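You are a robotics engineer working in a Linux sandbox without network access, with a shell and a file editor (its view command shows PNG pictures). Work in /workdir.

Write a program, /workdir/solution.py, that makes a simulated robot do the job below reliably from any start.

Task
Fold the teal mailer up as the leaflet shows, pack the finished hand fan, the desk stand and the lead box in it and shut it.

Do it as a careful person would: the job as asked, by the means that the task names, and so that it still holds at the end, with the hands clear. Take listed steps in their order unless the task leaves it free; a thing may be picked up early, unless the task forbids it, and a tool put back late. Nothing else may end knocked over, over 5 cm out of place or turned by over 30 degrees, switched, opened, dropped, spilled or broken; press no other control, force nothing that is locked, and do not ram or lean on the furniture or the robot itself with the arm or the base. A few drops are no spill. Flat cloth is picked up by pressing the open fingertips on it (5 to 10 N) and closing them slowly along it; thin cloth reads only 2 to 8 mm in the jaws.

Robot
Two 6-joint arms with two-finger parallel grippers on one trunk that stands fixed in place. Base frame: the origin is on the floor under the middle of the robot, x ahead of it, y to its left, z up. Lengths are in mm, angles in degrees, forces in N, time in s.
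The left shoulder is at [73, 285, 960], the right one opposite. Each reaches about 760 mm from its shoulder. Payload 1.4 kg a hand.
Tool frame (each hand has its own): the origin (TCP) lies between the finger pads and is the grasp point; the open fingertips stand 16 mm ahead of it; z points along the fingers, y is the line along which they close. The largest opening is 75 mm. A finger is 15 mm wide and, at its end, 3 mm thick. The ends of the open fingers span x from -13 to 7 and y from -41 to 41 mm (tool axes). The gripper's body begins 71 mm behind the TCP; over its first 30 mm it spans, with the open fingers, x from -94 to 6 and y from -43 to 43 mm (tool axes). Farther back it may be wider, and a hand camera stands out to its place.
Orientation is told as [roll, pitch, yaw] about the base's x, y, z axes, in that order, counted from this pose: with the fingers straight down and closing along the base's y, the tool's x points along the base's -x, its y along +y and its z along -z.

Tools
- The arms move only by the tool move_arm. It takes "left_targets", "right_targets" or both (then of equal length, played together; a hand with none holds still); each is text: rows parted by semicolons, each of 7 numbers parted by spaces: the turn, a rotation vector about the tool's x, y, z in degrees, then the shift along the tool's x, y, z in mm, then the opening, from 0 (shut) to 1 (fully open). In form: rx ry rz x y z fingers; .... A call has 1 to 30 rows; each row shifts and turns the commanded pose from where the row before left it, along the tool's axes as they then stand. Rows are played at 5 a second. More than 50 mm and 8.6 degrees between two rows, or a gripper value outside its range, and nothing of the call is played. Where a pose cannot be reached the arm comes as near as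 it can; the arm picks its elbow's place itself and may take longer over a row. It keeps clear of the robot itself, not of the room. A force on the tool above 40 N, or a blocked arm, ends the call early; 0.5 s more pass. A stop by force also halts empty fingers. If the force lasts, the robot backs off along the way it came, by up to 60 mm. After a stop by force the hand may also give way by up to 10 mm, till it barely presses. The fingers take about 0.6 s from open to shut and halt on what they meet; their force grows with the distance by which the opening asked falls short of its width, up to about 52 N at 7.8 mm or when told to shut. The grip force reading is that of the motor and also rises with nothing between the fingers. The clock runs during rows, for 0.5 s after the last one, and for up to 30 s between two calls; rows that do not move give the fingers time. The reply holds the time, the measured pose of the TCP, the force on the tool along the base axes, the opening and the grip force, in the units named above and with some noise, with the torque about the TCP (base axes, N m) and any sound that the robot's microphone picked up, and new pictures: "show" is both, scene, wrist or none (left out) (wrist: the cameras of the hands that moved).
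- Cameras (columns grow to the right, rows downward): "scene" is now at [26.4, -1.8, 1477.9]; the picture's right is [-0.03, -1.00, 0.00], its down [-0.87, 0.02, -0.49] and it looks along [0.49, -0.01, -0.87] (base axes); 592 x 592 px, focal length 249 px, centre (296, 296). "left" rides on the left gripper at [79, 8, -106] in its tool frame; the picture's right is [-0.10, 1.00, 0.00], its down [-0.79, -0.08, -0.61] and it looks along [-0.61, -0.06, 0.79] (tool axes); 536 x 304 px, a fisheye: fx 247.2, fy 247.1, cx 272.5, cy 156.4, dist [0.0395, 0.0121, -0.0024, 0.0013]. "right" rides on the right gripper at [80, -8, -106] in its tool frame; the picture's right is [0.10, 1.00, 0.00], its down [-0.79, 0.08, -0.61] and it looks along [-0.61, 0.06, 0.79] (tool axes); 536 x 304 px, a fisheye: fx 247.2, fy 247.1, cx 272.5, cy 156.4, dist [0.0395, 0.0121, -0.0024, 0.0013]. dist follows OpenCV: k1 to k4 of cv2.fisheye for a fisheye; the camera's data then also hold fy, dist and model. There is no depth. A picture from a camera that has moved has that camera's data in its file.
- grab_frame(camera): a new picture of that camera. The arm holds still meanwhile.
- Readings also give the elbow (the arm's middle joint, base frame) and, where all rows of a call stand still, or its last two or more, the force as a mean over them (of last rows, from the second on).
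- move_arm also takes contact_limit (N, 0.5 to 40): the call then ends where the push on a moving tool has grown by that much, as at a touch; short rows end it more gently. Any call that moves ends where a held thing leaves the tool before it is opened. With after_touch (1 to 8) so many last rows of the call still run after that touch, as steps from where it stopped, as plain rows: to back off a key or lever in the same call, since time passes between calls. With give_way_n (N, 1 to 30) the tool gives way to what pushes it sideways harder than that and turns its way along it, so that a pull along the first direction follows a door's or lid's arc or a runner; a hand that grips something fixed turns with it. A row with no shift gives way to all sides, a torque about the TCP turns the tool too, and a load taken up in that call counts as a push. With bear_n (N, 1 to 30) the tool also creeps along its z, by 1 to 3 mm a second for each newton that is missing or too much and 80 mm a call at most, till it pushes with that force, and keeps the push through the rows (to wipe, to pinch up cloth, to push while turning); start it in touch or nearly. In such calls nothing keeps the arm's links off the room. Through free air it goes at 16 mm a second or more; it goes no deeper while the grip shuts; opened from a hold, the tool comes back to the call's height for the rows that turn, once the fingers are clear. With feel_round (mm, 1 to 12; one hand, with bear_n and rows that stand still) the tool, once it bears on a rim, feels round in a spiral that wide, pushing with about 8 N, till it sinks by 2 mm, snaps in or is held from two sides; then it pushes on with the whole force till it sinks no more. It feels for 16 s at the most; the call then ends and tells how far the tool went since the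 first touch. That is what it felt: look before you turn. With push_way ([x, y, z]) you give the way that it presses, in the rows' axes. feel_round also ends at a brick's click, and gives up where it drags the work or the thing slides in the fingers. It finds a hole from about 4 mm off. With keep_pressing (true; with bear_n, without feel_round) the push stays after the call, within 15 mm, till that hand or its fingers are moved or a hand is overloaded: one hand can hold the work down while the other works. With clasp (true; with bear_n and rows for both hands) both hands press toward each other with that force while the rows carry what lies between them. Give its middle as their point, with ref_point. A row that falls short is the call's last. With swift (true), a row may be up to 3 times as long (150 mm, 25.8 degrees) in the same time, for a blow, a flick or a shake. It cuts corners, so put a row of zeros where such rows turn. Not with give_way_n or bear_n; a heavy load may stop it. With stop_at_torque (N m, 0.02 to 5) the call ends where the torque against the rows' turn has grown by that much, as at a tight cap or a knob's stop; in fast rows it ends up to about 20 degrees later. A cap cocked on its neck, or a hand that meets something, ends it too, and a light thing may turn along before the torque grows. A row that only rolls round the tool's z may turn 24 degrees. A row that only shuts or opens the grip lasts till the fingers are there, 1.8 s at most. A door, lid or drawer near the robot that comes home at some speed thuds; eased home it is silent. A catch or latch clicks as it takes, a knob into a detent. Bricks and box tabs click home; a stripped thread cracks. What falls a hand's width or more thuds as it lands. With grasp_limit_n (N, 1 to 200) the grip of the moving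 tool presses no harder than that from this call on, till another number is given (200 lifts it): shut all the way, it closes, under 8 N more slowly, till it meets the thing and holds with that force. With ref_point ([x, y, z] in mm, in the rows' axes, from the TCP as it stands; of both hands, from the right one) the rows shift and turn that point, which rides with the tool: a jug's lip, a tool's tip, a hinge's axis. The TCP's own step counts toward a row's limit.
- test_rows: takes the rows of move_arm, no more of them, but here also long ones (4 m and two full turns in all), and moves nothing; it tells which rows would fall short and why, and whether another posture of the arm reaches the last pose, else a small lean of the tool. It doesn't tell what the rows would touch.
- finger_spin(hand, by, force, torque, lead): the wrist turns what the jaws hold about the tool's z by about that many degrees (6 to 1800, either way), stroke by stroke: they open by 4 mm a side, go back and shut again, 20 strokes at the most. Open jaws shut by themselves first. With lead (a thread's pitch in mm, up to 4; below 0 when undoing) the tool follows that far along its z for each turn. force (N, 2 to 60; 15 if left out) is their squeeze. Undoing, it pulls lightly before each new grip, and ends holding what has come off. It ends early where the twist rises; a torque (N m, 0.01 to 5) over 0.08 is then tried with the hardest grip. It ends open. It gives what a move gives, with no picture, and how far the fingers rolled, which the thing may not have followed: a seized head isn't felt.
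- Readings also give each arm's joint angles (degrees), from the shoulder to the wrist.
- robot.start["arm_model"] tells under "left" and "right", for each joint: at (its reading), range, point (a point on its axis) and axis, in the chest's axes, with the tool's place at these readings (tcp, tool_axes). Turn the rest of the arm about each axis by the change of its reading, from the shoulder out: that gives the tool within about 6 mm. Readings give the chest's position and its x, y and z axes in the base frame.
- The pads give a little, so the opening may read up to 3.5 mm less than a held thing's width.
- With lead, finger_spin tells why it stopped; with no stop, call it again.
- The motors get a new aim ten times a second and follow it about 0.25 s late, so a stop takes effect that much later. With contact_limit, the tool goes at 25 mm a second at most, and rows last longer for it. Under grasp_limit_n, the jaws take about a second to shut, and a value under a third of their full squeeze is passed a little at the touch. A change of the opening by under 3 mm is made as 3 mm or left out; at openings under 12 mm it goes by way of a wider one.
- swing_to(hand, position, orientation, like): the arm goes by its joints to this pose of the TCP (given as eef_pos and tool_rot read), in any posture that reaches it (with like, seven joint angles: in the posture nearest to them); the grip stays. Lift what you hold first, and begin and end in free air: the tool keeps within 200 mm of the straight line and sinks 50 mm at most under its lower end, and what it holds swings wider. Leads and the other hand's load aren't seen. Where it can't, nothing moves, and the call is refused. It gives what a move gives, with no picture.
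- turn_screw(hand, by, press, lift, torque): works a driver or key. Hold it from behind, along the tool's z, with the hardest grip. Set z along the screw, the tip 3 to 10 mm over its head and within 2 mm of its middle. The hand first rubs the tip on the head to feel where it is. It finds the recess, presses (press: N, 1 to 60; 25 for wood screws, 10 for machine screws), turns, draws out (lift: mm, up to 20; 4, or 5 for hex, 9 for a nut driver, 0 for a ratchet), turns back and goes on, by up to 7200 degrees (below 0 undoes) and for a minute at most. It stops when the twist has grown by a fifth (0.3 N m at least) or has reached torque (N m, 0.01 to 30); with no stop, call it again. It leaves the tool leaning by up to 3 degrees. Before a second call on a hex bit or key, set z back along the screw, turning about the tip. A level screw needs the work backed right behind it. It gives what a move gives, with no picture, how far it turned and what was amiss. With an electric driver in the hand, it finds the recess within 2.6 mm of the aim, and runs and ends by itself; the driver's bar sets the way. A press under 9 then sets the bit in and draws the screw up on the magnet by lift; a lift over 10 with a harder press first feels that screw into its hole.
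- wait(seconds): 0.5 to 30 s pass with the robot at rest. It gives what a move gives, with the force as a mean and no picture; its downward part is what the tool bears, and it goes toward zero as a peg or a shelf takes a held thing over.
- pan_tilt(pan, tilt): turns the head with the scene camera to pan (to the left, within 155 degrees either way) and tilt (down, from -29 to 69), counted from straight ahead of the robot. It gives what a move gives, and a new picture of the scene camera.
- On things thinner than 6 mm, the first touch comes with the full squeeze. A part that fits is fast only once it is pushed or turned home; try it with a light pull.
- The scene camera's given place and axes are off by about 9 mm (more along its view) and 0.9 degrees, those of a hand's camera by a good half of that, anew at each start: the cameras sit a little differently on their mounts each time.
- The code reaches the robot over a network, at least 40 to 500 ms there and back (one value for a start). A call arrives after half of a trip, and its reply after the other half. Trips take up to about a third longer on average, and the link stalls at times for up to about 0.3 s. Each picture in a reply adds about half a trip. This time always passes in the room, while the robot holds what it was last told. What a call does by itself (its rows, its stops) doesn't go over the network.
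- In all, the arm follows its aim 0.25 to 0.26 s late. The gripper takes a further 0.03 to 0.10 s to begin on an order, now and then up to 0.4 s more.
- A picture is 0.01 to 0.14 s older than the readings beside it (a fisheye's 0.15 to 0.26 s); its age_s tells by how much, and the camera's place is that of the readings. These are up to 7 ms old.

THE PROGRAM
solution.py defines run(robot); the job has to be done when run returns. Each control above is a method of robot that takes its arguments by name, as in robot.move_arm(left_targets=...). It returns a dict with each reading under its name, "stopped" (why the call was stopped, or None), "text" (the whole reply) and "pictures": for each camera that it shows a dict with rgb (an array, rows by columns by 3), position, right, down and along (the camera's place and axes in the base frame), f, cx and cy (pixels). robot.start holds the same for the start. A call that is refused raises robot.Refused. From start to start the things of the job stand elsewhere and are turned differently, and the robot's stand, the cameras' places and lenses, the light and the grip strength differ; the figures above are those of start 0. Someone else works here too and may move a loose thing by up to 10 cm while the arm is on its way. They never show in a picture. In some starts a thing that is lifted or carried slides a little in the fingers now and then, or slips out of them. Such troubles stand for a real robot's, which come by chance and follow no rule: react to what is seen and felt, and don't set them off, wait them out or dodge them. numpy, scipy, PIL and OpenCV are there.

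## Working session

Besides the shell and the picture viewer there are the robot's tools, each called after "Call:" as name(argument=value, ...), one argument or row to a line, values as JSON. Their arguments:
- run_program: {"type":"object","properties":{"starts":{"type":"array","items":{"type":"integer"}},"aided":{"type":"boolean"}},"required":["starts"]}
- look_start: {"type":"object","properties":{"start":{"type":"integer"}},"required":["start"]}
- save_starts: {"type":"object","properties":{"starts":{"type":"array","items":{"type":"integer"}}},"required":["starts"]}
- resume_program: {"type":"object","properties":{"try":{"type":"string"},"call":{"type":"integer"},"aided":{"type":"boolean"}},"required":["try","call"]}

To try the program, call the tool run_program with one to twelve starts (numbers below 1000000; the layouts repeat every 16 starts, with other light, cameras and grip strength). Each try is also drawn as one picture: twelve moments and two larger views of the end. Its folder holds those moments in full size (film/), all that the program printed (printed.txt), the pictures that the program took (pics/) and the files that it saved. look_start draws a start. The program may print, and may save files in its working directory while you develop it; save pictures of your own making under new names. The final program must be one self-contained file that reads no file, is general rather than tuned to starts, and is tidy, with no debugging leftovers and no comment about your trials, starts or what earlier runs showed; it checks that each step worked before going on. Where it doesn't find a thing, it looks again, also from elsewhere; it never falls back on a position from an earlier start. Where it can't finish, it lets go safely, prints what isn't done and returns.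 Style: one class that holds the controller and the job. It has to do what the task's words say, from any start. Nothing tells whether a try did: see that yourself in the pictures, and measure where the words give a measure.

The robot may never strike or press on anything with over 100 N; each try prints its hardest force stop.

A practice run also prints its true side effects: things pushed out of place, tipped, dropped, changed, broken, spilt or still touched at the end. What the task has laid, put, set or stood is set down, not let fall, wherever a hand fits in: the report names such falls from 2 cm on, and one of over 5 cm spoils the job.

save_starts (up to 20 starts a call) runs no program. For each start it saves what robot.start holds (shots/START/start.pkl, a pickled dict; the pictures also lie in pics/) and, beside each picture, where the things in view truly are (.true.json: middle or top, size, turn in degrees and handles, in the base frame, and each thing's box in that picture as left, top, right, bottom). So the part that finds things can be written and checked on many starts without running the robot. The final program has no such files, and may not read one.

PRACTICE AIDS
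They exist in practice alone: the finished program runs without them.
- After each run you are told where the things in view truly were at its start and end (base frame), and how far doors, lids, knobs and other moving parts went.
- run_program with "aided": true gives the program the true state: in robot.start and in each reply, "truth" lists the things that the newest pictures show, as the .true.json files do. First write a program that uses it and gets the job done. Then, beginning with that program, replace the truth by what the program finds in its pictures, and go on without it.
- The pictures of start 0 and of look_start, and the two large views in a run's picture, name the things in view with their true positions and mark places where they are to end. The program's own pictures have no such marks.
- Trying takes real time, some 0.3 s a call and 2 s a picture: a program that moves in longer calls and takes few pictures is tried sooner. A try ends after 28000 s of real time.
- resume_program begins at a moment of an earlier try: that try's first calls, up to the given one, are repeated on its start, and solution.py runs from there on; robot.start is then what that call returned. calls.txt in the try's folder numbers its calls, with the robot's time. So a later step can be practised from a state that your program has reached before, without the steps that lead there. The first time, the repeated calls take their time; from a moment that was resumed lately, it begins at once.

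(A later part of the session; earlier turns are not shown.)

```bash
cd /workdir && cat dev/g3.py; sed -n 1,150p dev/g1.py
```

```text
    def note_grip(self, hand, hinged=True):
        """Note how the hand lies on the front wall, or on a fixed wall, while the floor is on the table."""
        p, R = self.pose(hand)
        R = self.axes().T @ R
        normal = R[:, 1] * np.sign(R[0, 1])
        T = turn(Y, math.degrees(math.atan2(normal[0], normal[2]))) if hinged else np.eye(3)
        self.grip = hand, T.T @ (self.to_box(p) - FRONT_CREASE), T.T @ R, hinged

    def follow_grip(self):
        """Tell the mailer's place from the hand that holds it."""
        hand, p, R, _ = self.grip
        place, axes = self.pose(hand)
        across = axes @ R.T @ Y
        self.yaw = math.degrees(math.atan2(-across[0], across[1]))
        self.origin = (place - axes @ R.T @ p - self.axes() @ FRONT_CREASE) * (1, 1, 0) + TABLE * Z
        self.debug('  grip says', self.origin, round(self.yaw, 1))

    def steady(self, wall=88, down=8, heel=0):
        """The waypoint of the hand that holds the mailer; heel lifts the left side."""
        _, p, R, hinged = self.grip
        T, H, edge = turn(Y, wall * hinged), turn(X, heel), vec(0, -113 * np.sign(heel), 0)
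        return self.at(edge + H @ (FRONT_CREASE + T @ p - edge), H @ T @ R, 0, -down * Z, (0, 0, 0))

    def steer(self, *points, **options):
        return self.move(**{self.grip[0]: points}, **options)

    def shift_box(self, x, y):
        """Slide the mailer to a place by its front wall, square to the robot."""
        self.steer(self.steady(down=2), step=10)
        self.origin, self.yaw = vec(x, y, TABLE), 0.0
        self.steer(self.steady(down=2), self.steady(), step=14)
        self.locate()
        self.note_grip(self.grip[0], self.grip[3])
        self.steer(self.steady())

    def raise_front_wall(self, hand):
        """Tip the mailer back by its lid, take the front wall, set the floor down and bend the wall past upright."""
        other, way = OTHER[hand], self.on_front_wall
        self.let_go()
        self.origin, self.yaw = self.work + (-18, 10 * SIDE[hand], 0), 0.0
        self.go(other, *[self.on_wing(a, np.interp(a, (38, 80), (25, 0)), 21) for a in (78, 64, 50, 38)], step=14)
        self.note_step('tipped', other)
        away = [self.way(other, *self.on_wing(38, 25, 21, 0.3, back=back)) for back in (0, 0, 50)]
        self.angles.update({'floor': 35, 'back': 72, 'lid': 2, other + '_wing': 22})
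        for _ in range(3):
            self.locate(floor=12, back=12)
            tilt = self.angles['floor']
            if tilt < 15:
                raise RuntimeError('the mailer does not tip back')
            bend = 56 - tilt
            self.go(hand, way(bend, 0.9, back=70, tilt=tilt, flat=0.8 * bend), step=40)
            self.go(hand, way(bend, 0.9, tilt=tilt, flat=0.8 * bend), step=12)
            if self.pinch(way(bend, tilt=tilt, flat=0.4 * bend), hand):
                break
            self.go(hand, *[way(bend, 0.9, back=back, tilt=tilt, flat=0.8 * bend) for back in (0, 0, 0, 70)], step=14)
        else:
            raise RuntimeError('the front wall was missed')
        self.note_step('front pinch', hand)
        self.move(**{other: away + [self.way(other, (110, 290, 170), (35, 10, 20))]}, step=25)
        self.go(hand, *[way(90 - (90 - bend) * t / tilt, tilt=t, push=(0, 0, 9 * t / tilt - 9))
                        for t in np.linspace(tilt, 0, 5)[1:]], step=12)
        self.angles.update({'floor': 0, 'front': 88, other + '_wing': 12})
        self.locate(back=6, **{other + '_wing': 10})
        self.note_grip(hand)
        self.note_step('down', hand)
        self.steer(*[self.steady(a, 9) for a in (90, 100, 108)], step=10)
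        self.call('wait', seconds=5)
        self.steer(self.steady(100, 6), self.steady(90, 4), step=14)
        self.note_step('fw 90', hand)
        if self.reading[hand + '_opening'] < 1:
            raise RuntimeError('the front wall slipped out of the fingers')

    def fold_ear(self, hand, end, far=158):
        """Push the back ear (end 1) or the front ear (end -1) far in, so that it springs back to square."""
        def way(a, radius=44, up=0.0, force=0.0):
            along, inward = vec(-end * sind(a), cosd(a), 0), vec(-end * cosd(a), -sind(a), 0)
            lean = [np.interp(a, (0, 90, 150), part) for part in zip(*leans)]
            return vec(64 * end, 109.8, height + up) + radius * along - 7 * inward, lean, 0, force * inward

        def short():
            x, y, _ = self.where(hand) * (-end, SIDE[hand], 1) + (64, -109.8, 0)
            if math.hypot(x, y) < 28:                        # caught near the crease
                return 75
            return far + 90 - (math.degrees(math.atan2(x, y) + math.asin(ahead / math.hypot(x, y))) + 90) % 360

        leans = [(46, 30, -15), (43, 34, -32), (42, 36, -40)] if end > 0 else [(14, 14, 0), (20, 28, 0), (24, 18, 0)]
        height, ahead, clear = (32, 1.5, 127) if end > 0 else (45, 15, 103)
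        behind = [((clear * end, 205, height + 18), leans[0]), ((clear * end, 152, height), leans[0])]
        for _ in range(3):
            self.go(hand, ((60 * end, 235, 115), leans[0], 0), behind[0], step=35)
            aim = far - 22
            self.go(hand, behind[1], *[way(a, force=1 + a / 100) for a in np.linspace(0, aim, 10)], step=14)
            for _ in range(3):
                self.note_step(f'ear {end} {far - short():.0f}', hand)
                if not 2 < short() < 60:
                    break
                aim += min(short(), 20)
                self.go(hand, way(aim, force=2.5), step=6)
            self.call('wait', seconds=3)
            missing = short()
            self.note_step(f'ear {end}', hand, cam=1)
            way_out = [way(120), way(90, up=15)] if missing < 90 else behind[::-1]
            self.go(hand, *way_out, ((0, 185, 95), (25, 24, 0)), step=20)
            self.note_step('ear left', hand)
            if missing < 12:
                return
            self.follow_grip()
        raise RuntimeError(f'an ear on the {hand} does not fold in')

    def fold_ears(self, hand):
        self.fold_ear(hand, 1)
        self.fold_ear(hand, -1)
        self.angles.update({hand + '_back_ear': 90, hand + '_front_ear': 90})

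    def dress_back_wall(self, hand):
        """Set the back wall upright again where folding the ears has pushed it back."""
        way = self.on_wing
        self.steer(self.steady(70))
        self.follow_grip()
        self.angles.update({'front': 70, 'back': 72, 'lid': 2, hand + '_wing': 4})
        for far in (100, 108, 116):
            self.pinch_wing(hand, 21)
            lid = -np.clip(2 * self.angles['lid'] - 10, 0, 25)
            self.go(hand, *[way(a, -4, 21, push=2 * vec(-sind(a), 0, cosd(a)), lid=lid)
                            for a in np.linspace(80, far, 4)], step=12)
            self.call('wait', seconds=4)
            self.note_step('dress', hand)
            self.go(hand, *[way(a, -4, 21, 0.8) for a in (100, 100, 92, 84)], step=12)
            self.go(hand, way(84, 0, 21, 0.8, back=65), ((50, 230, 160), (55, 15, 10), 0.8),
                    ((0, 280, 120), (52, 10, 0), 0), step=25)
            self.angles.update({'back': 85, 'lid': 2, hand + '_wing': 3})
            self.locate(back=6, lid=3)
            self.note_step('dressed', hand)
            if self.angles['back'] + 0.6 * min(self.angles['lid'], 5) > 85:
                return
        raise RuntimeError('the back wall does not stay upright')

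    def roll_side_wall(self, hand):
        """Raise a side panel, roll its inner wall over the ears and squeeze it home."""
        def way(outer, top, lean, opening=0.0, force=0.0, off=3.0):
            angles = outer + top * vec(0, 0.5, 1)
            along = np.array([vec(0, cosd(a), sind(a)) for a in angles])
            normal = np.cross(X, along[2])
            point = vec(-22, 113.3, 1.5) + vec(65, 6.7, 43) @ along - off * normal
            return point, (lean, 18 + top / 30, 0), opening, force * normal, (0, -37.5 * opening, 16)

        lean, self.clicks = (52, 10, 0), 0
        self.go(hand, ((-35, 280, 110), lean, 0), step=35)
        self.steer(self.steady(70, 1, 8 * SIDE[hand]), step=14)
        self.go(hand, ((-35, 275, 14), lean), ((-35, 228, 12), lean), step=14)
        self.note_step('under', hand, cam=1)
        self.move(**{hand: [self.way(hand, (-35, 222, 22), lean)], self.grip[0]: [self.steady(70, down=7)]}, step=10)
        self.note_step('lowered', hand, cam=1)
        self.go(hand, way(25, 6, 52, off=10), way(45, 18, 50, off=6), way(65, 28, 42, force=1), step=12)
        self.note_step('65', hand)
        self.go(hand, way(82, 38, 32, force=1), step=12)
        self.steer(self.steady(90, down=9), step=12)
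        self.follow_grip()
        self.go(hand, way(90, 55, 18, 0.5, force=1.5), step=12)
        self.note_step('90', hand)
        self.go(hand, way(90, 75, 2, 0.9, force=2), way(90, 95, -12, 1, force=3), step=10)
        self.note_step('over', hand, cam=1)
        self.go(hand, way(90, 110, -12, 1, force=4), way(90, 122, -10, 0.95, force=4), step=8)
        self.note_step('astride', hand, cam=1)
        final = (-22, 110, 24), (0, 22, 0), 0, (0, 0, -3)
        closing = (103, 32, -9, 0.8), (104, 29, -7, 0.62), (106, 26, -4, 0.42), (108, 24, -2, 0.22)
        self.go(hand, *[((-22, y, z), (out, 22, 0), opening, (0, 0, -3)) for y, z, out, opening in closing], step=8)
        self.note_step('closing', hand, cam=1)
        self.go(hand, final, final, final, step=8)
        self.note_step('squeezed', hand)
        if not 6.5 < self.reading[hand + '_opening'] < 11:
            raise RuntimeError(f'the {hand} side wall does not roll over its ears')
        self.angles.update({f'{hand}_{part}': 90 for part in ('outer', 'top', 'inner')})

    def click_side_wall(self, hand):
        """Press the pinched double wall down, with less and less of a squeeze, till its tabs click into the floor."""
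        lean = (0, 22, 0)
        for again in (False, True):
            if again:
                self.go(hand, *[((-22, 110, z), lean, 0.17) for z in (self.where(hand)[2], 38, 38)], step=8)
                self.pinch(((-22, 110, 38), lean, 0), hand)
            press = (-22, 110, self.where(hand)[2]), lean, 0, (0, 1.5, -25)
            self.go(hand, press, step=8)
            for limit in (13, 9.5, 7, 5):
                self.go(hand, press, press, grasp_limit_n=limit, insist=False)
                self.note_step(f'pressed {limit} {self.clicks}', hand)
                if self.clicks > 1 or self.where(hand)[2] < 12:
                    break
            self.move(**{hand: [(*self.pose(hand), 0, np.zeros(3))]}, grasp_limit_n=200, step=12)
            self.note_step('relaxed', hand)
            if self.clicks > 1:
                break
        self.tabs_home[hand] = self.clicks

    def press_side_wall(self, hand):
        """Press on top of a side wall with the shut fingertips, till both of its tabs have clicked."""
        lean, self.clicks = (-3, 15, 75), self.tabs_home[hand]
        for x, force in ((-10, 20), (-20, 26), (5, 26), (-10, 30)):
            if self.clicks > 1:
                return
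            self.locate()
            self.go(hand, ((x - 20, 200, 125), lean, 0), ((x - 8, 110, 110), lean), step=30)
            self.settle(hand)
            self.land(hand, (x, 109, 69), lean, 0, TIP)
            self.note_step('on top', hand)
            self.go(hand, ((x, 109, 68), lean, 0, (0, 0, -force)), step=6)
            self.note_step(f'topped {self.clicks}', hand)
            self.go(hand, ((x, 109, 69), lean), ((x - 8, 110, 110), lean), ((-30, 280, 130), (0, 10, 70)), step=18)
        if not self.clicks:
            raise RuntimeError(f'the tabs of the {hand} side wall do not click home')

    def hand_over(self, hand):
        """Hold the mailer by the finished side wall, and let go of the front wall."""
        other = OTHER[hand]
        self.follow_grip()
        self.note_grip(hand, hinged=False)
        self.steer(self.steady())
        self.go(other, *[self.on_front_wall(90, 0.3, back=back) for back in (0, 0, 70)], step=20)
        self.note_step('handed over', hand)

    def leave_side_wall(self, *hands):
        """Let go of finished side walls, and take the hands up and out to the sides."""
        for hand in hands:
            self.relax(hand)
        lean = (0, 28, 0)
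        away = [((-36, 111, 48), lean), ((-50, 112, 88), lean), ((-50, 200, 105), lean),
                ((-30, 280, 130), (0, 10, 70), 1)]
        self.move(**{hand: [(*self.goal[hand], 0.35)] * 2 + [self.way(hand, *point) for point in away]
                     for hand in hands}, step=18)
class MailerJob:
    def __init__(self, robot):
        self.robot = robot
        self.reading = robot.start
        self.command = {hand: self.read_pose(hand) for hand in HANDS}
        self.goal = dict(self.command)
        self.opening = {hand: min(1.0, self.reading[hand + '_opening'] / 75) for hand in HANDS}
        self.heading = {hand: np.zeros(6) for hand in HANDS}
        self.push = {hand: np.zeros(3) for hand in HANDS}
        self.trim = {hand: np.zeros(6) for hand in HANDS}
        self.error = {hand: np.zeros(16) for hand in HANDS}
        self.origin, self.yaw, self.angles = vec(350, 0, TABLE), 0.0, {}
        self.places, self.awkward, self.cramped, self.table_colour = {}, set(), set(), {}
        self.head = self.other_teal = self.free = self.work = self.far = self.first = None
        self.held = self.grip = self.carried = self.seat = None
        self.clicks, self.tabs_home = 0, {}

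    # ------------------------------------------------------------------ the arms

    def call(self, control, **arguments):
        reply = getattr(self.robot, control)(**arguments)
        if 'left_eef_pos' in reply:
            self.reading = reply
        self.clicks += reply['text'].count('click')
        return reply

    def read_pose(self, hand):
        angles = Rotation.from_euler('xyz', self.reading[hand + '_tool_rot'], degrees=True)
        return vec(*self.reading[hand + '_eef_pos']), angles.as_matrix() @ DOWN

    def read_joints(self, hand):
        q = inverse(hand, *self.read_pose(hand))
        return np.delete(vec(*self.reading[hand + '_joint angles']), 2) if q is None else q

    @staticmethod
    def weight_torque(hand, q):
        """The torque that a kilogram at the hand's middle puts on each joint."""
        _, R, J = forward(hand, q)
        return -9.81 * (J[2] + np.cross(J[3:].T, R @ vec(-0.04, 0, -0.11))[:, 2])

    def trail(self, hand, q):
        """By how much friction holds each joint back from its command."""
        return (FRICTION[0] + FRICTION[1] * np.abs(self.weight_torque(hand, q))) * self.heading[hand]

    def misreading(self, hand, q, error, lag):
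        """By how much the joints truly stand off their readings."""
        return error[:6] + SAG * self.weight_torque(hand, q) - PLAY * lag

    def true_pose(self, hand, q, error, lag):
        """Where the TCP is at these readings; the error holds the joints' offsets and the shoulder's."""
        p, R, _ = forward(hand, q + self.misreading(hand, q, error, lag))
        tilt = turn(Y, error[9])
        return CHEST + tilt @ (p - CHEST) + error[6:9], tilt @ R

    def pose(self, hand):
        q = self.read_joints(hand)
        return self.true_pose(hand, q, self.error[hand], self.trail(hand, q))

    def joints_for(self, hand, p, R):
        """The readings at which the TCP truly has this pose."""
        error, tilt = self.error[hand], turn(Y, -self.error[hand][9])
        q = inverse(hand, *within_reach(hand, CHEST + tilt @ (p - error[6:9] - CHEST), tilt @ R))
        return q - self.misreading(hand, q, error, self.trail(hand, q))

    def swing(self, hand, p, R):
        """Go to a pose through free air, which also makes the commanded pose known."""
        self.heading[hand] = np.sign(self.joints_for(hand, p, R) - self.read_joints(hand))
        q = self.joints_for(hand, p, R)
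        self.command[hand] = forward(hand, q + self.trail(hand, q))[:2]
        angles = Rotation.from_matrix(self.command[hand][1] @ DOWN).as_euler('xyz', degrees=True)
        self.call('swing_to', hand=hand, position=self.command[hand][0].tolist(), orientation=angles.tolist(),
                  like=np.insert(q, 2, 0).tolist())
        self.goal[hand], self.push[hand], self.trim[hand] = (p, R), np.zeros(3), np.zeros(6)

    def move(self, left=None, right=None, step=25.0, insist=True, **options):
        """Take one hand or both through waypoints (place, axes, opening, force on the work).

        What a waypoint leaves out stays as it is.  Each joint is led by what friction and the
        force will hold it back.  Where a touch on the table stops a hand on its course, it goes on once.
        """
        ways = {}
        for hand, way in (('left', left), ('right', right)):
            if way is not None:
                ways[hand] = [(*self.goal[hand], self.opening[hand], self.push[hand])]
                for point in way:
                    point = (*point, None, None, None, None)[:4]
                    ways[hand].append(tuple(old if new is None else new for old, new in zip(ways[hand][-1], point)))
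        rows, heads_for = {hand: [] for hand in ways}, []
        for i in range(1, max(map(len, ways.values()))):
            legs = {hand: (way[min(i, len(way)) - 1], way[min(i, len(way) - 1)]) for hand, way in ways.items()}
            lengths = [apart(a, b) + (2.5 * np.linalg.norm(b[3] - a[3]), 0) for a, b in legs.values()]
            count = max(1, math.ceil(np.max(np.divide(lengths, (step, 6.5))) - 1e-6))
            heads_for += [i] * count
            for hand, (a, b) in legs.items():
                rows[hand] += [(*between(a, b, t), b[2], a[3] + t * (b[3] - a[3]))
                               for t in np.linspace(0, 1, count + 1)[1:]]
        for hand, way in ways.items():
            if apart(way[0], way[-1])[0] > 45:
                self.trim[hand] = np.zeros(6)
            if not way[1][3].any():
                self.goal[hand] = self.pose(hand)
        done = 0
        while done < len(heads_for):
            aims = {hand: [self.aim(hand, *row) for row in rows[hand][done:done + 24]] for hand in ways}
            reply, played = self.play(aims, **options)
            done += played
            if reply['stopped'] and (self.carried or 'left the tool' not in reply['stopped']):
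                break
        if (insist and 'at 40 N' in (reply['stopped'] or '')
                and all(apart(self.pose(hand), rows[hand][done - 1])[0] < 30 for hand in ways)):
            rest = {hand: way[min(heads_for[done - 1], len(way) - 1):] for hand, way in ways.items()}
            return self.move(**rest, step=step, insist=False, **options)
        return reply

    def aim(self, hand, p, R, opening, push):
        """The pose to command so that the hand comes to (p, R) and pushes with this force."""
        change = self.joints_for(hand, p, R) - self.joints_for(hand, *self.goal[hand])
        self.heading[hand] = np.clip(self.heading[hand] + change / 0.15, -1, 1)
        q = self.joints_for(hand, p, R)
        arm = forward(hand, q)[2].T @ np.vstack([np.eye(3), np.cross(R[:, 2] * 0.016, np.eye(3)).T])
        self.goal[hand], self.opening[hand], self.push[hand] = (p, R), opening, push
        q = q + self.trail(hand, q) + arm @ push / STIFFNESS + self.trim[hand]
        p, R, _ = forward(hand, np.clip(q, JOINT_RANGE[:, 0] + 1, JOINT_RANGE[:, 1] - 1))
        return p - X * min(0, off_trunk(p, R)), R, opening

    def play(self, aims, **options):
        """Send commanded poses as rows, dividing those that are too long; also tells how many were played."""
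        paths, numbers = {hand: [self.command[hand]] for hand in aims}, []
        for number, poses in enumerate(zip(*aims.values()), 1):
            legs = [(path, path[-1], pose) for path, pose in zip(paths.values(), poses)]
            parts = math.ceil(max(1, *((apart(a, b) / (48, 8.4)).max() for _, a, b in legs)))
            numbers += [number] * parts
            for path, a, b in legs:
                path += [(*between(a, b, (k + 1) / parts), b[2]) for k in range(parts)]
        for first in range(0, len(numbers), 30):
            last = min(first + 30, len(numbers))
            reply = self.call('move_arm', **{hand + '_targets': as_rows(path[first:last + 1])
                                             for hand, path in paths.items()},
                              **options)
            short = re.findall(r'(left|right) hand out of reach.*?\(row (\d+):.*?short by ([\d.]+) mm and ([\d.]+)',
                               reply['text'])
            ended = re.findall(r'stopped in row (\d+)', reply['text']) or [row for _, row, _, _ in short]
            last = min([last] + [first + max(int(row), 1) for row in ended])
            for hand, path in paths.items():
                self.command[hand] = path[last][:2]
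            for hand, _, *missing in short:
                row = apart(paths[hand][last - 1], paths[hand][last]) * (1, 3)
                share = vec(*missing) * (1, 3) @ row / (row @ row + 1e-6)
                self.command[hand] = between(paths[hand][last], paths[hand][last - 1], min(share, 1))
                self.goal[hand] = self.pose(hand)
```

```bash
cd /workdir && cat dev/g5.py
```

```text
    # ------------------------------------------------------------------ shutting

    @staticmethod
    def on_lid(lid, point):
        """A point of the lid's frame (from its crease outward, left, inward) in the box frame."""
        return vec(64.5, 0, 66.5) + turn(Y, -90 - lid) @ point

    def hold_side_wall(self, hand):
        """Pinch a finished side wall from above."""
        lean = (0, 25, 0)
        for _ in range(3):
            self.go(hand, ((-55, 200, 130), lean, 0.4), step=35)
            if not self.locate():
                raise RuntimeError('the box does not stand as it should')
            self.go(hand, ((-48, 112, 95), lean), step=30)
            self.go(hand, ((-40, 112, 72), lean), ((-30, 111, 40), lean), step=14)
            if self.pinch(((-30, 110, 40), lean, 0), hand, widest=13):
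                self.note_grip(hand, hinged=False)
                self.note_step('side wall', hand)
                return
            self.leave_side_wall(hand)
        raise RuntimeError('the side wall was missed')

    def fold_flap(self, hand):
        """Pinch the tuck flap from its side and fold it in, while the lid leans back."""
        def way(lid, flap, opening=0.0, force=0.0, back=0.0):
            R = turn(Z, -8) @ turn(X, -90) @ DOWN
            point = vec(124.7, 0, 0) + turn(Y, -flap) @ (vec(24, 58, 0) - back * R[:, 2])
            return self.on_lid(lid, point), turn(Y, -90 - lid - flap) @ R, opening, force * vec(cosd(lid), 0, sind(lid))

        for _ in range(4):
            self.go(hand, ((45, 260, 215), (60, 10, 10), 0.7), step=35)
            self.locate(lid=5, flap=10)
            lid, flap = self.angles['lid'] + 0.5 * (self.angles['back'] - 90), self.angles['flap']
            if flap > 52:
                return
            flap *= flap > 15
            self.go(hand, way(lid, flap, 0.7, back=70), step=35)
            self.go(hand, way(lid, flap, 0.7), step=14)
            if self.pinch(way(lid, flap), hand):
                self.note_step('flap', hand)
                self.go(hand, *[way(-a / 5.5, a, force=2 + a / 35) for a in np.linspace(flap, 118, 7)[1:]], step=14)
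                self.call('wait', seconds=4)
                self.note_step('held', hand)
                self.go(hand, way(-8, 90, force=2), way(0, 68), step=16)
                lid, flap, self.angles['flap'] = 0, 64, 67
            self.go(hand, *[way(lid, flap, 0.45, back=back) for back in (0, 0, 0, 75)], step=16)
        raise RuntimeError('the tuck flap does not stay folded')

    def at_wing(self, wing, opening=0.0, back=0.0):
        """The waypoint of a hand that pinches a wing of the upright lid."""
        R = turn(X, max(wing, 9)) @ turn(Z, -14) @ turn(X, -90) @ DOWN
        point = vec(70, 101.7, 0) + turn(X, wing) @ vec(0, 34, 0) - back * R[:, 2]
        return self.on_lid(1, point), turn(Y, -91) @ R, opening, -Z * (opening == 0)

    def fold_wings(self):
        """Pinch both wings, and bend each in turn past square while the other hand holds the box."""
        def as_seen(*stages):
            return {hand: [self.way(hand, *way(min(self.angles[hand + '_wing'], 70), *stage)) for stage in stages]
                    for hand in HANDS}

        def arc(start, end):
            return [way(wing) for wing in np.linspace(start, end, 5)[1:]]

        way = self.at_wing
        for far in (112, 116, 120, None):
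            self.both(((0, 270, 170), (45, 10, 20), 0.6), step=35)
            self.locate(left_wing=12, right_wing=12, lid=6)
            wings = self.angles['left_wing'], self.angles['right_wing']
            if min(wings) > (57 if far else 50):
                return
            if not far:
                raise RuntimeError('the wings do not stay folded')
            self.move(**as_seen((0.6, 60)), step=35)
            self.move(**as_seen((0.6,)), step=14)
            self.move(**as_seen(*[(0,)] * 5), grasp_limit_n=200)
            self.two('wings')
            if all(1 < self.reading[hand + '_opening'] < 6 for hand in HANDS):
                self.both(*arc(np.clip(max(wings), 5, 55), 55), step=14)
                for hand in HANDS:
                    self.go(hand, *arc(55, far), step=14)
                    self.call('wait', seconds=4)
                    self.two('held')
                    self.go(hand, *arc(far, 62), step=14)
                self.angles.update(left_wing=62, right_wing=62)
            self.move(**as_seen((0.6,), (0.6,), (0.6,), (0.6, 55)), step=14)

    def astride(self, lid, wing, width=55, force=0.0, press=0.0, out=0.0, lean=15):
        """The waypoint of a hand that has one finger on a wing and the other on the back of the lid."""
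        R = turn(X, -lean) @ turn(Z, -45) @ np.column_stack([X, Z, -Y])
        point = vec(88, 101.7 + out, 0) + turn(X, wing) @ vec(0, 35, -1.5)
        T = turn(Y, -90 - lid)
        return self.on_lid(lid, point), T @ R, width / 75, T @ vec(0, -force, press), (5, width / 2 + 1, 16)

    def tuck_wings(self):
        """Hold both wings in and draw the lid down; tells whether they are caught inside the side walls."""
        way = self.astride
        self.both(way(2, 65, out=45), step=30)
        self.both(way(2, 65, force=1), way(2, 80, force=3), way(2, 98, force=5, lean=18), step=8)
        self.two('in')
        self.both(way(8, 98, 42, 5, 1, lean=20), way(20, 98, 40, 5, 2, lean=22), step=8)
        self.two('20')
        self.both(way(32, 98, 40, 5, 2, lean=25), way(42, 98, 40, 5, 2.5, lean=25), step=8)
        self.two('42')
        self.both(way(56, 110, 40, 2, 2, lean=25), way(66, 110, 40, 2, 2.5, lean=25), step=8)
        self.call('wait', seconds=3)
        self.two('66')
        self.both(way(50, 100, 52, lean=25), way(42, 70, 55, out=35, lean=25), step=12)
        self.both(((-10, 230, 190), (20, 10, 80), 0.8), step=30)
        self.angles.update(left_wing=86, right_wing=86, lid=30)
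        self.origin = self.to_base((-20, 0, 0))
        self.locate(left_wing=8, right_wing=8, lid=10, flap=10)
        return self.angles['lid'] > 18

    def look_at_lid(self):
        """Find the box anew, and the lid's angle from where the teal ends: the lid itself is printed."""
        picture, lids = self.shot('scene'), np.arange(16, 104)
        edges = [[self.on_lid(lid, (126, y, 0)) for y in range(-80, 81, 10)] for lid in lids]
        for _ in range(3):
            found = self.locate(picture)
            teal = np.median(sample(picture['card'][0], project(picture, *picture['view'], self.to_base(edges))), 1)
            lid = lids[np.argmax(np.r_[teal[:-1] > 0.5, True])]
            self.angles.update(lid=lid, flap=62 if lid < 90 else 90)
        if not found:
            raise RuntimeError('the box does not stand as it should')
        return lid

    def reopen_lid(self):
        """Raise a lid whose flap has come down outside the front wall, with the fingertips under the flap."""
        def way(lid, across, below):
            point = vec(124.7, 0, 0) + turn(Y, -self.angles['flap']) @ vec(44, across, 0)
            return self.on_lid(lid, point) - below * Z, (68, 22, 20), 0

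        lid = self.angles['lid']
        self.go('left', ((-60, 220, 130), (55, 20, 30), 0), way(lid, 145, 24), step=25)
        self.go('left', way(lid, 74, 24), way((lid + 36) / 2, 74, 14), way(36, 74, 14), step=8)
        self.note_step('lifted', 'left')
        self.go('left', way(40, 74, 22), way(40, 160, 22), ((-10, 230, 190), (20, 10, 80)), step=14)

    def on_flap(self, lid, along, width, force=0.0, press=0.0):
        """The waypoint of the left hand with one finger on the tuck flap and the other on the back of the lid."""
        push = turn(Y, -90 - lid) @ (-force * unit((along, 0, 18)) + press * Z)
        return self.way('left', self.on_lid(lid, vec(along, 0, 36)), (17, max(lid - 45, 21 - lid / 2), 90),
                        width / 75, push, (0, -width / 2 - 1, 16))

    def on_top(self, lid, rake, width, press=0.0, off=0.0):
        """The waypoint of the left hand with its rear finger on the lid, and leaning by the rake from square to it."""
        return self.way('left', self.on_lid(lid, vec(70, 0, -2 - off)), (12, lid - 90 + rake, 90), width / 75,
                        turn(Y, -90 - lid) @ (press * vec(0.15, 0, 1)), (0, width / 2 + 1, 16))

    def tuck_flap(self):
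        """Bend the flap in till it passes the front wall, and press the lid home; the other hand backs the box."""
        def backstop(force):
            return self.way('right', (73, 11, 40), lean, 0, (-force, 0, 0))

        def found():
            x, _, z = self.where('left', (0, -27, 16)) - self.on_lid(0, (0, 0, 0))
            return math.hypot(x, z), math.degrees(math.atan2(-x, z)) - 19

        way, lean, start = self.on_flap, (51, -5, 25), self.angles['lid'] - 9
        behind = [self.way('right', point, lean, 0) for point in ((90, 170, 110), (100, 22, 48))]
        above = self.way('left', (-20, 130, 210), (20, 10, 90), 0.72)
        self.move(left=[above, way(start - 12, 152, 54)], right=behind, step=30)
        for _ in range(3):
            self.move(right=[backstop(0)], step=3)
            before = self.origin
            if not self.locate() or np.linalg.norm(self.origin - before) < 6:
                break
        self.move(left=[way(start, 152, 54), way(max(start + 8, 42), 150, 54, press=1)], step=9)
        self.note_step('A', 'left')
        start = max(start + 8, 43)
        self.move(left=[way(start, 130, 54, 2, 1), way(start + 2, 106, 52, 5, 1.5)],
                  right=[backstop(1), backstop(1.5)], step=8)
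        for lid in np.linspace(start + 4, 72, 5):
            self.origin = self.to_base((np.clip(self.where('right')[0] - 73, -4, 4), 0, 0))
            self.move(left=[way(lid, 106, 52, 6, 2)], step=8)
            self.settle('left', within=4, most=7)
            self.note_step(f'{lid:.0f} {np.round(found())} {self.where("right")} {self.trim["left"]}', 'left', (0, -27, 16))
        radius, lid = found()
        self.trim['left'] = np.zeros(6)
        if radius < 121 and lid > 65:
            self.move(left=[way(73, 106, 52, 6, 4.5), self.on_top(74, 30, 58, 5), self.on_top(77, 12, 72, 4.5)],
                      right=[backstop(1.5), backstop(0)], step=8)
            self.note_step('turned', 'left', (0, 37, 16))
            self.move(left=[self.on_top(82, 3, 75, 5), self.on_top(90, -5, 75, 7)], step=8)
            self.call('wait', seconds=5)
            self.note_step('pressed', 'left', (0, 38, 16))
            self.move(left=[self.on_top(90, -5, 75), self.on_top(90, -5, 75, off=45)], step=10)
        else:
            self.move(left=[way(lid - 10, 110, 52, 4), way(45, 150, 56), way(25, 155, 60)],
                      right=[backstop(0)], step=10)
        self.move(left=[above, self.way('left', (-10, 230, 190), (20, 10, 80))], right=behind[::-1], step=25)
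        self.note_step('off', 'left')

    def shut_lid(self):
        """Tuck the flap in, till the lid is seen to stay down."""
        lifted = False
        for _ in range(8):
            lid = self.look_at_lid()
            self.note_step(f'side view {lid}', 'left')
            if lid >= 90:
                return
            if self.origin[0] < 335:
                break
            if lid < 48:
                self.tuck_flap()
            elif lifted:
                self.press_lid()
            else:
                self.reopen_lid()
            lifted = lid >= 48 and not lifted
        raise RuntimeError('the lid does not stay shut')

    def press_lid(self):
        """Press home a lid whose flap is already behind the front wall."""
        lean = (15, 0, 30)
        self.go('left', ((-30, 120, 150), lean, 0), ((-30, 10, 140), lean), step=25)
        self.go('left', ((-25, 0, 110), lean), ((-30, 0, 68), lean, 0, (0, 0, -3)),
                ((-30, 0, 68), lean, 0, (0, 0, -9)), step=8)
        self.call('wait', seconds=5)
        self.go('left', ((-30, 0, 100), lean), ((-10, 230, 190), (20, 10, 80)), step=20)
```

```bash
cd /workdir && cat dev/all.py dev/e70.py dev/mk.py; cat dev/lg.sh; sed -n 1,200p dev/dbg.py; ls -d */ | tr '\n' ' ' | cut -c1-600; nproc
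```

```text
def exp(s):
    if globals().get('STATE') and s.reading['t']>1:
        s.clicks=0; s.locate(left_wing=8,right_wing=8,lid=10,flap=10); s.shut_lid()
    else: s.do_job()
    s.call('wait',seconds=3); s.note_step('end','left'); s.items()
def exp(s):
    s.prepare(); s.raise_back_wall(s.first); s.note_step('end','left')
#!/usr/bin/env python3
# mk.py exp.py [run_dir call]  -> builds a development solution.py
import sys,pickle,base64,glob
src=''.join(open(f).read() for f in sorted(glob.glob('/workdir/dev/g[0-8].py')))+open('/workdir/dev/dbg.py').read()+'\n'+open('/workdir/dev/'+sys.argv[1]).read()
if len(sys.argv)>2:
    run=sorted(glob.glob(f'/workdir/runs/{sys.argv[2]}*'))[0]
    sn=pickle.load(open(run+'/rec.pkl','rb'))['snaps']; n=int(sys.argv[3]) if len(sys.argv)>3 else max(sn)
    src+='\nSTATE=%r\n'%base64.b64encode(sn[n]).decode(); print(run.split('/')[-1],'call',n)
open('/workdir/solution.py','w').write(src); compile(src,'s','exec')
#!/bin/bash
# lg.sh RUNPREFIX [tail n] [grep pattern]
for d in $(ls -d /workdir/runs/$1 2>/dev/null || ls -d /workdir/runs/$1*); do echo "#### $(basename $d)"; 
cat $d/log.txt | grep -E "${3:-.}" | tail -${2:-1000} | sed -E 's/ +/ /g; s/\[ /[/g; s/(-?[0-9]+)\.[0-9]? /\1 /g; s/(-?[0-9]+)\.[0-9]? ?\]/\1]/g; s/ r=[0-9.]+//; s/ 74[0-9] / /' | { if [ -n "$S" ]; then sed -E 's/ (fw|l[fb]e|liw|low|lwt|r[fb]e|riw|row|rwt|tab.)=[-0-9.,]*//g'; else cat; fi; } | cut -c1-${W:-190}; done
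import pickle, time, base64
np.set_printoptions(precision=1, suppress=True, linewidth=200)
_log=open('log.txt','w')
def print(*a):
    _log.write(' '.join(map(str,a))+'\n'); _log.flush()
ACTIVE=0
class Dev(MailerJob):
    ncall=0; tough=1
    def __init__(s,robot,state=None):
        s.truth={}; s.rec=[]; s.snaps={}
        super().__init__(robot); s.note(robot.start)
        if state:
            s.__dict__.update(pickle.loads(base64.b64decode(state)))
    def note(s,r):
        for t in (r.get('truth') or []) if r.get('pictures') else []: s.truth[t['name'].replace('teal mailer ','').replace('finished ','')]=dict(t,t=r.get('t'),n=s.ncall+1)
    def snap(s):
        s.snaps[s.ncall]=pickle.dumps({k:v for k,v in s.__dict__.items() if k not in('robot','reading','rec','snaps','play')})
    def call(s,control,**a):
        r=super().call(control,**a); s.note(r); s.ncall+=1
        extra=[l for l in r['text'].split('\n') if not l.startswith(('t:','left_','right_','chest','head','left joints','right joints','stops so far'))]
        if r.get('stopped') or (extra and control!='grab_frame'): print('  #',s.ncall,re.sub(r'the commanded pose is now the measured one|.the readings are from after the stop.|approached as far as the arm can: |the force on the tool passed its limit','',' '.join(extra) or r.get('stopped'))[:150])
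        s.rec.append(dict(n=s.ncall,control=control,args=a,cmd=dict(s.command),goal=dict(s.goal),push=dict(s.push),heading=dict(s.heading),r={k:v for k,v in r.items() if k!='pictures'},pics={k:{a:b for a,b in v.items() if a!='rgb'} for k,v in r.get('pictures',{}).items()},box=(s.origin,s.yaw)))
        if (r.get('stopped') and 'force' in r['stopped'] or 'out of reach' in r['text']) and not getattr(s,'tough',0): raise RuntimeError('stop')
        return r
    def play(s,aims,**o):
        r=super().play(aims,**o); s.rec[-1]['cmd']=dict(s.command); return r
    def mark(s,tag):
        s.snap(); print('== MARK',tag,'call',s.ncall,'t',s.reading['t'])
        want={'back wall':{'back wall':72},'fold_walls':{'back wall':70,'front wall':70},'first side':{f'{s.first} inner wall':75,f'{s.first} outer wall':80},
              'fold_sides':{'right inner wall':75,'left inner wall':75,'right outer wall':80,'left outer wall':80},'flap':{'tuck flap':45},'wings':{'left lid wing':40,'right lid wing':40},
              'wings in':{'left lid wing':75,'right lid wing':75,'lid':18}}.get(tag,{})
        for k,v in want.items():
            if s.truth and s.truth[k]['n']>s.ncall-4 and s.truth[k]['now']<v and getattr(s,'strict',1): print(f'BAD {tag}: {k} {s.truth[k]["now"]}')
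    def save(s):
        pickle.dump(dict(rec=s.rec,snaps=s.snaps),open('rec.pkl','wb'))
    def ang(s,tag=''):
        t=s.reading['t']; m=s.truth.get('teal mailer')
        if not m: return
        short=lambda n:''.join(w[0] for w in n.split())
        print(f'[{s.ncall}]',tag,'| box',*(int(v) for v in m['centre']),int(m['yaw']+90),m['tilt'],' '.join(f"{short(n)}={v['now']:.0f}" for n,v in sorted(s.truth.items()) if 'now' in v and v['t']==t and abs(v['now'])>=1))
    def rep(s,h,spot=(0,0,16)):
        p,R=s.pose(h); g,G=s.goal[h]
        return f"{h[0]} {s.where(h,spot)} e={s.axes().T@(p+R@vec(*spot)-g-G@vec(*spot))} r={np.linalg.norm(to_rotvec(R@G.T)):.1f} F={s.axes().T@vec(*s.reading[h+'_wrist_force'])} o={s.reading[h+'_opening']}"
    def note_step(s,tag,hand,spot=(0,0,16),cam=None):
        if ACTIVE or tag=='end':
            s.call('grab_frame',camera='scene'); n=s.ncall
            if cam or getattr(s,'wrist',0): s.call('grab_frame',camera=hand)
        s.snap()
        if not s.truth or not (ACTIVE or tag=='end'): return print(f"[{s.ncall}] {tag}:",s.rep(hand,vec(*spot)*vec(1,SIDE[hand],1)))
        m=s.truth['teal mailer']; short=lambda n:''.join(w[0] for w in n.split()).replace('llw','lwing').replace('rlw','rwing')
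        t=s.reading['t']
        print(f"[{s.ncall} {t:.0f}s] {tag}:",s.rep(hand,vec(*spot)*vec(1,SIDE[hand],1)),'| box',*(int(v) for v in m['centre']),int(m['yaw']+90),m['tilt'],' '.join(f"{short(k)}={v['now']:.0f}" for k,v in sorted(s.truth.items()) if 'now' in v and v.get('n',0)>=n and abs(v['now'])>=2),s.tabs())
    def tabs(s):
        out=''
        for h in HANDS:
            try: a=np.cumsum([s.truth[f'{h} {n}']['now'] for n in ('outer wall','wall top','inner wall')])
            except KeyError: continue
            if a[2]>240: out+=f" tab{h[0]}={113.3+vec(65,6.7,67)@np.cos(np.radians(a)):.1f},{1.5+vec(65,6.7,67)@np.sin(np.radians(a)):.1f}"
        return out
    def debug(s,*a): print(*a)
    def traced(s,e):
        import traceback; print('EXC' if type(e)!=RuntimeError else 'at',repr(e),[f'{f.name}:{f.lineno}' for f in traceback.extract_tb(e.__traceback__)])
    def truebox(s):
        m=s.truth['teal mailer']; s.origin=vec(*m['centre'][:2],TABLE)+getattr(s,'dO',0); s.yaw=m['yaw']+90+getattr(s,'dY',0)
    def located(s,shown,belied,doubts):
        m=s.truth.get('teal mailer')
        if not m: return print('  locate',s.origin[:2],round(s.yaw,1),round(shown,2),round(belied,2),{k:round(s.angles[k]) for k in doubts})
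        yaw=m['yaw']+90; o=vec(*m['centre'][:2],TABLE)+turn(Z,yaw)@vec(-64*(1-cosd(m['tilt'])),0,0)
        def tr(k): return m['tilt'] if k=='floor' else s.truth.get({'front':'front wall','back':'back wall','flap':'tuck flap'}.get(k,k.replace('_wing',' lid wing').replace('_',' ')),{}).get('now',0)
        print(f'  locate[{s.ncall}] d=',(s.origin-o-getattr(s,'dO',0))[:2],round(s.yaw-yaw-getattr(s,'dY',0),1),'q',round(shown,2),round(belied,2),' '.join(f"{k}={tr(k):.0f}{s.angles[k]-tr(k):+.0f}" for k in doubts),*(() if ACTIVE else ('| box',*(int(v) for v in m['centre']),int(yaw),m['tilt'],' '.join(f"{''.join(w[0] for w in k.split()).replace('llw','lwing').replace('rlw','rwing')}={v['now']:.0f}" for k,v in sorted(s.truth.items()) if 'now' in v and v.get('n',0)>=s.ncall-2 and abs(v['now'])>=2),s.tabs())))
    def spotted(s,name,pic,x,shown,belied):
        t=s.truth.get(name)
        if not t: return print('  spot',name,pic['name'],x,round(shown,2),round(belied,2))
        per=360 if name==FAN else 180
        print(f'  spot[{s.ncall}]',name,pic['name'],x,'d=',x[:2]-t['centre'][:2]-getattr(s,'dO',vec(0,0))[:2],round((x[2]-t['yaw']+per/2)%per-per/2,1),'q',round(shown,2),round(belied,2))
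    def seated(s,name,x,shown,belied,solids,pose):
        t=s.truth.get(name); v=np.vstack(solids(x)); v0=np.vstack(solids(x*0))
        ax=pose[1]@(turn(Y,x[2])@s.seat[1]).T; c=pose[0]-ax@(s.seat[0]+(x[0],0,x[1]))+ax@vec(0,0,{FAN:22,STAND:13,LEAD_BOX:11}[name])
        print(f'  seat[{s.ncall}]',name,x,'q',round(shown,2),round(belied,2),*(('d=',(c-vec(*t['centre'])-getattr(s,'dO',0))@ax,'tilt',t['tilt']) if t else ()))
    def survey(s):
        if s.truth: s.tie()
        super().survey()
    def items(s):
        if not s.truth: return
        m=s.truth['teal mailer']; A=turn(Z,m['yaw']+90)
        print('   items',{n[-4:]:(*((vec(*s.truth[n]['centre'])-vec(*m['centre'][:2],740))@A).round().astype(int).tolist(),int(s.truth[n]['yaw']-m['yaw']-90),s.truth[n]['tilt']) for n in SHAPES if n in s.truth})
    def two(s,tag,cam=None):
        s.note_step(tag,'left',(0,37.5*s.opening['left']+1,16),cam); print('       ',s.rep('right',(0,-37.5*s.opening['right']-1,16)))
    def tie(s):
        m=s.truth['teal mailer']; s.dO=s.origin-vec(*m['centre'][:2],TABLE); s.dY=s.yaw-m['yaw']-90; print('tie',s.dO,s.dY)
def run(robot):
    s=Dev(robot,globals().get('STATE') if robot.start['t']>1 else None)
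    try: exp(s)
    except Exception:
        import traceback,sys; e=sys.exc_info(); print('EXC',repr(e[1]),[f'{f.name}:{f.lineno}' for f in traceback.extract_tb(e[2])])
    s.mark('end'); s.save()
def trace(s,rows=1):
    """Split calls into few rows each and print the truth after every one."""
    whole=s.play
    def play(aims,**o):
        n=len(next(iter(aims.values()))); done=0
        for i in range(0,n,rows):
            r,k=whole({h:a[i:i+rows] for h,a in aims.items()},**o); done+=k
            T={t['name'].replace('teal mailer ',''):t for t in r['truth']}; m=T['teal mailer']
            print(f"   ~{s.ncall} box {m['centre'][0]:.0f} {m['centre'][1]:.0f} {m['yaw']+90:.0f} l={T['lid']['now']:.0f} f={T['tuck flap']['now']:.0f}",'front',s.where('left',(0,-37.5*s.opening['left']-1,16)),'rear',s.where('left',(0,37.5*s.opening['left']+1,16)),'r',s.where('right'),vec(*r['left_wrist_force']).round(),vec(*r['right_wrist_force']).round())
            if r['stopped']: break
        return r,done
    s.play=play
def untrace(s): del s.play
__pycache__/ dev/ dev_079/ dev_083/ dev_084/ dev_085/ dev_089/ dev_092/ dev_099/ dev_103/ dev_bak_073/ pics/ runs/ shots/ start0/ view/ 
2
```

```bash
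cd /workdir && ls tries 2>/dev/null | tail -5; for d in $(ls -d tries/* 2>/dev/null | sort -V | tail -110); do f=$d/printed.txt; n=$(grep -c 'pushed' $f); m=$(grep -c 'pack_things' $f); [ "$m" != "0" ] && echo -n "$(basename $d):$n "; done; echo
```

```text
(no output)
```

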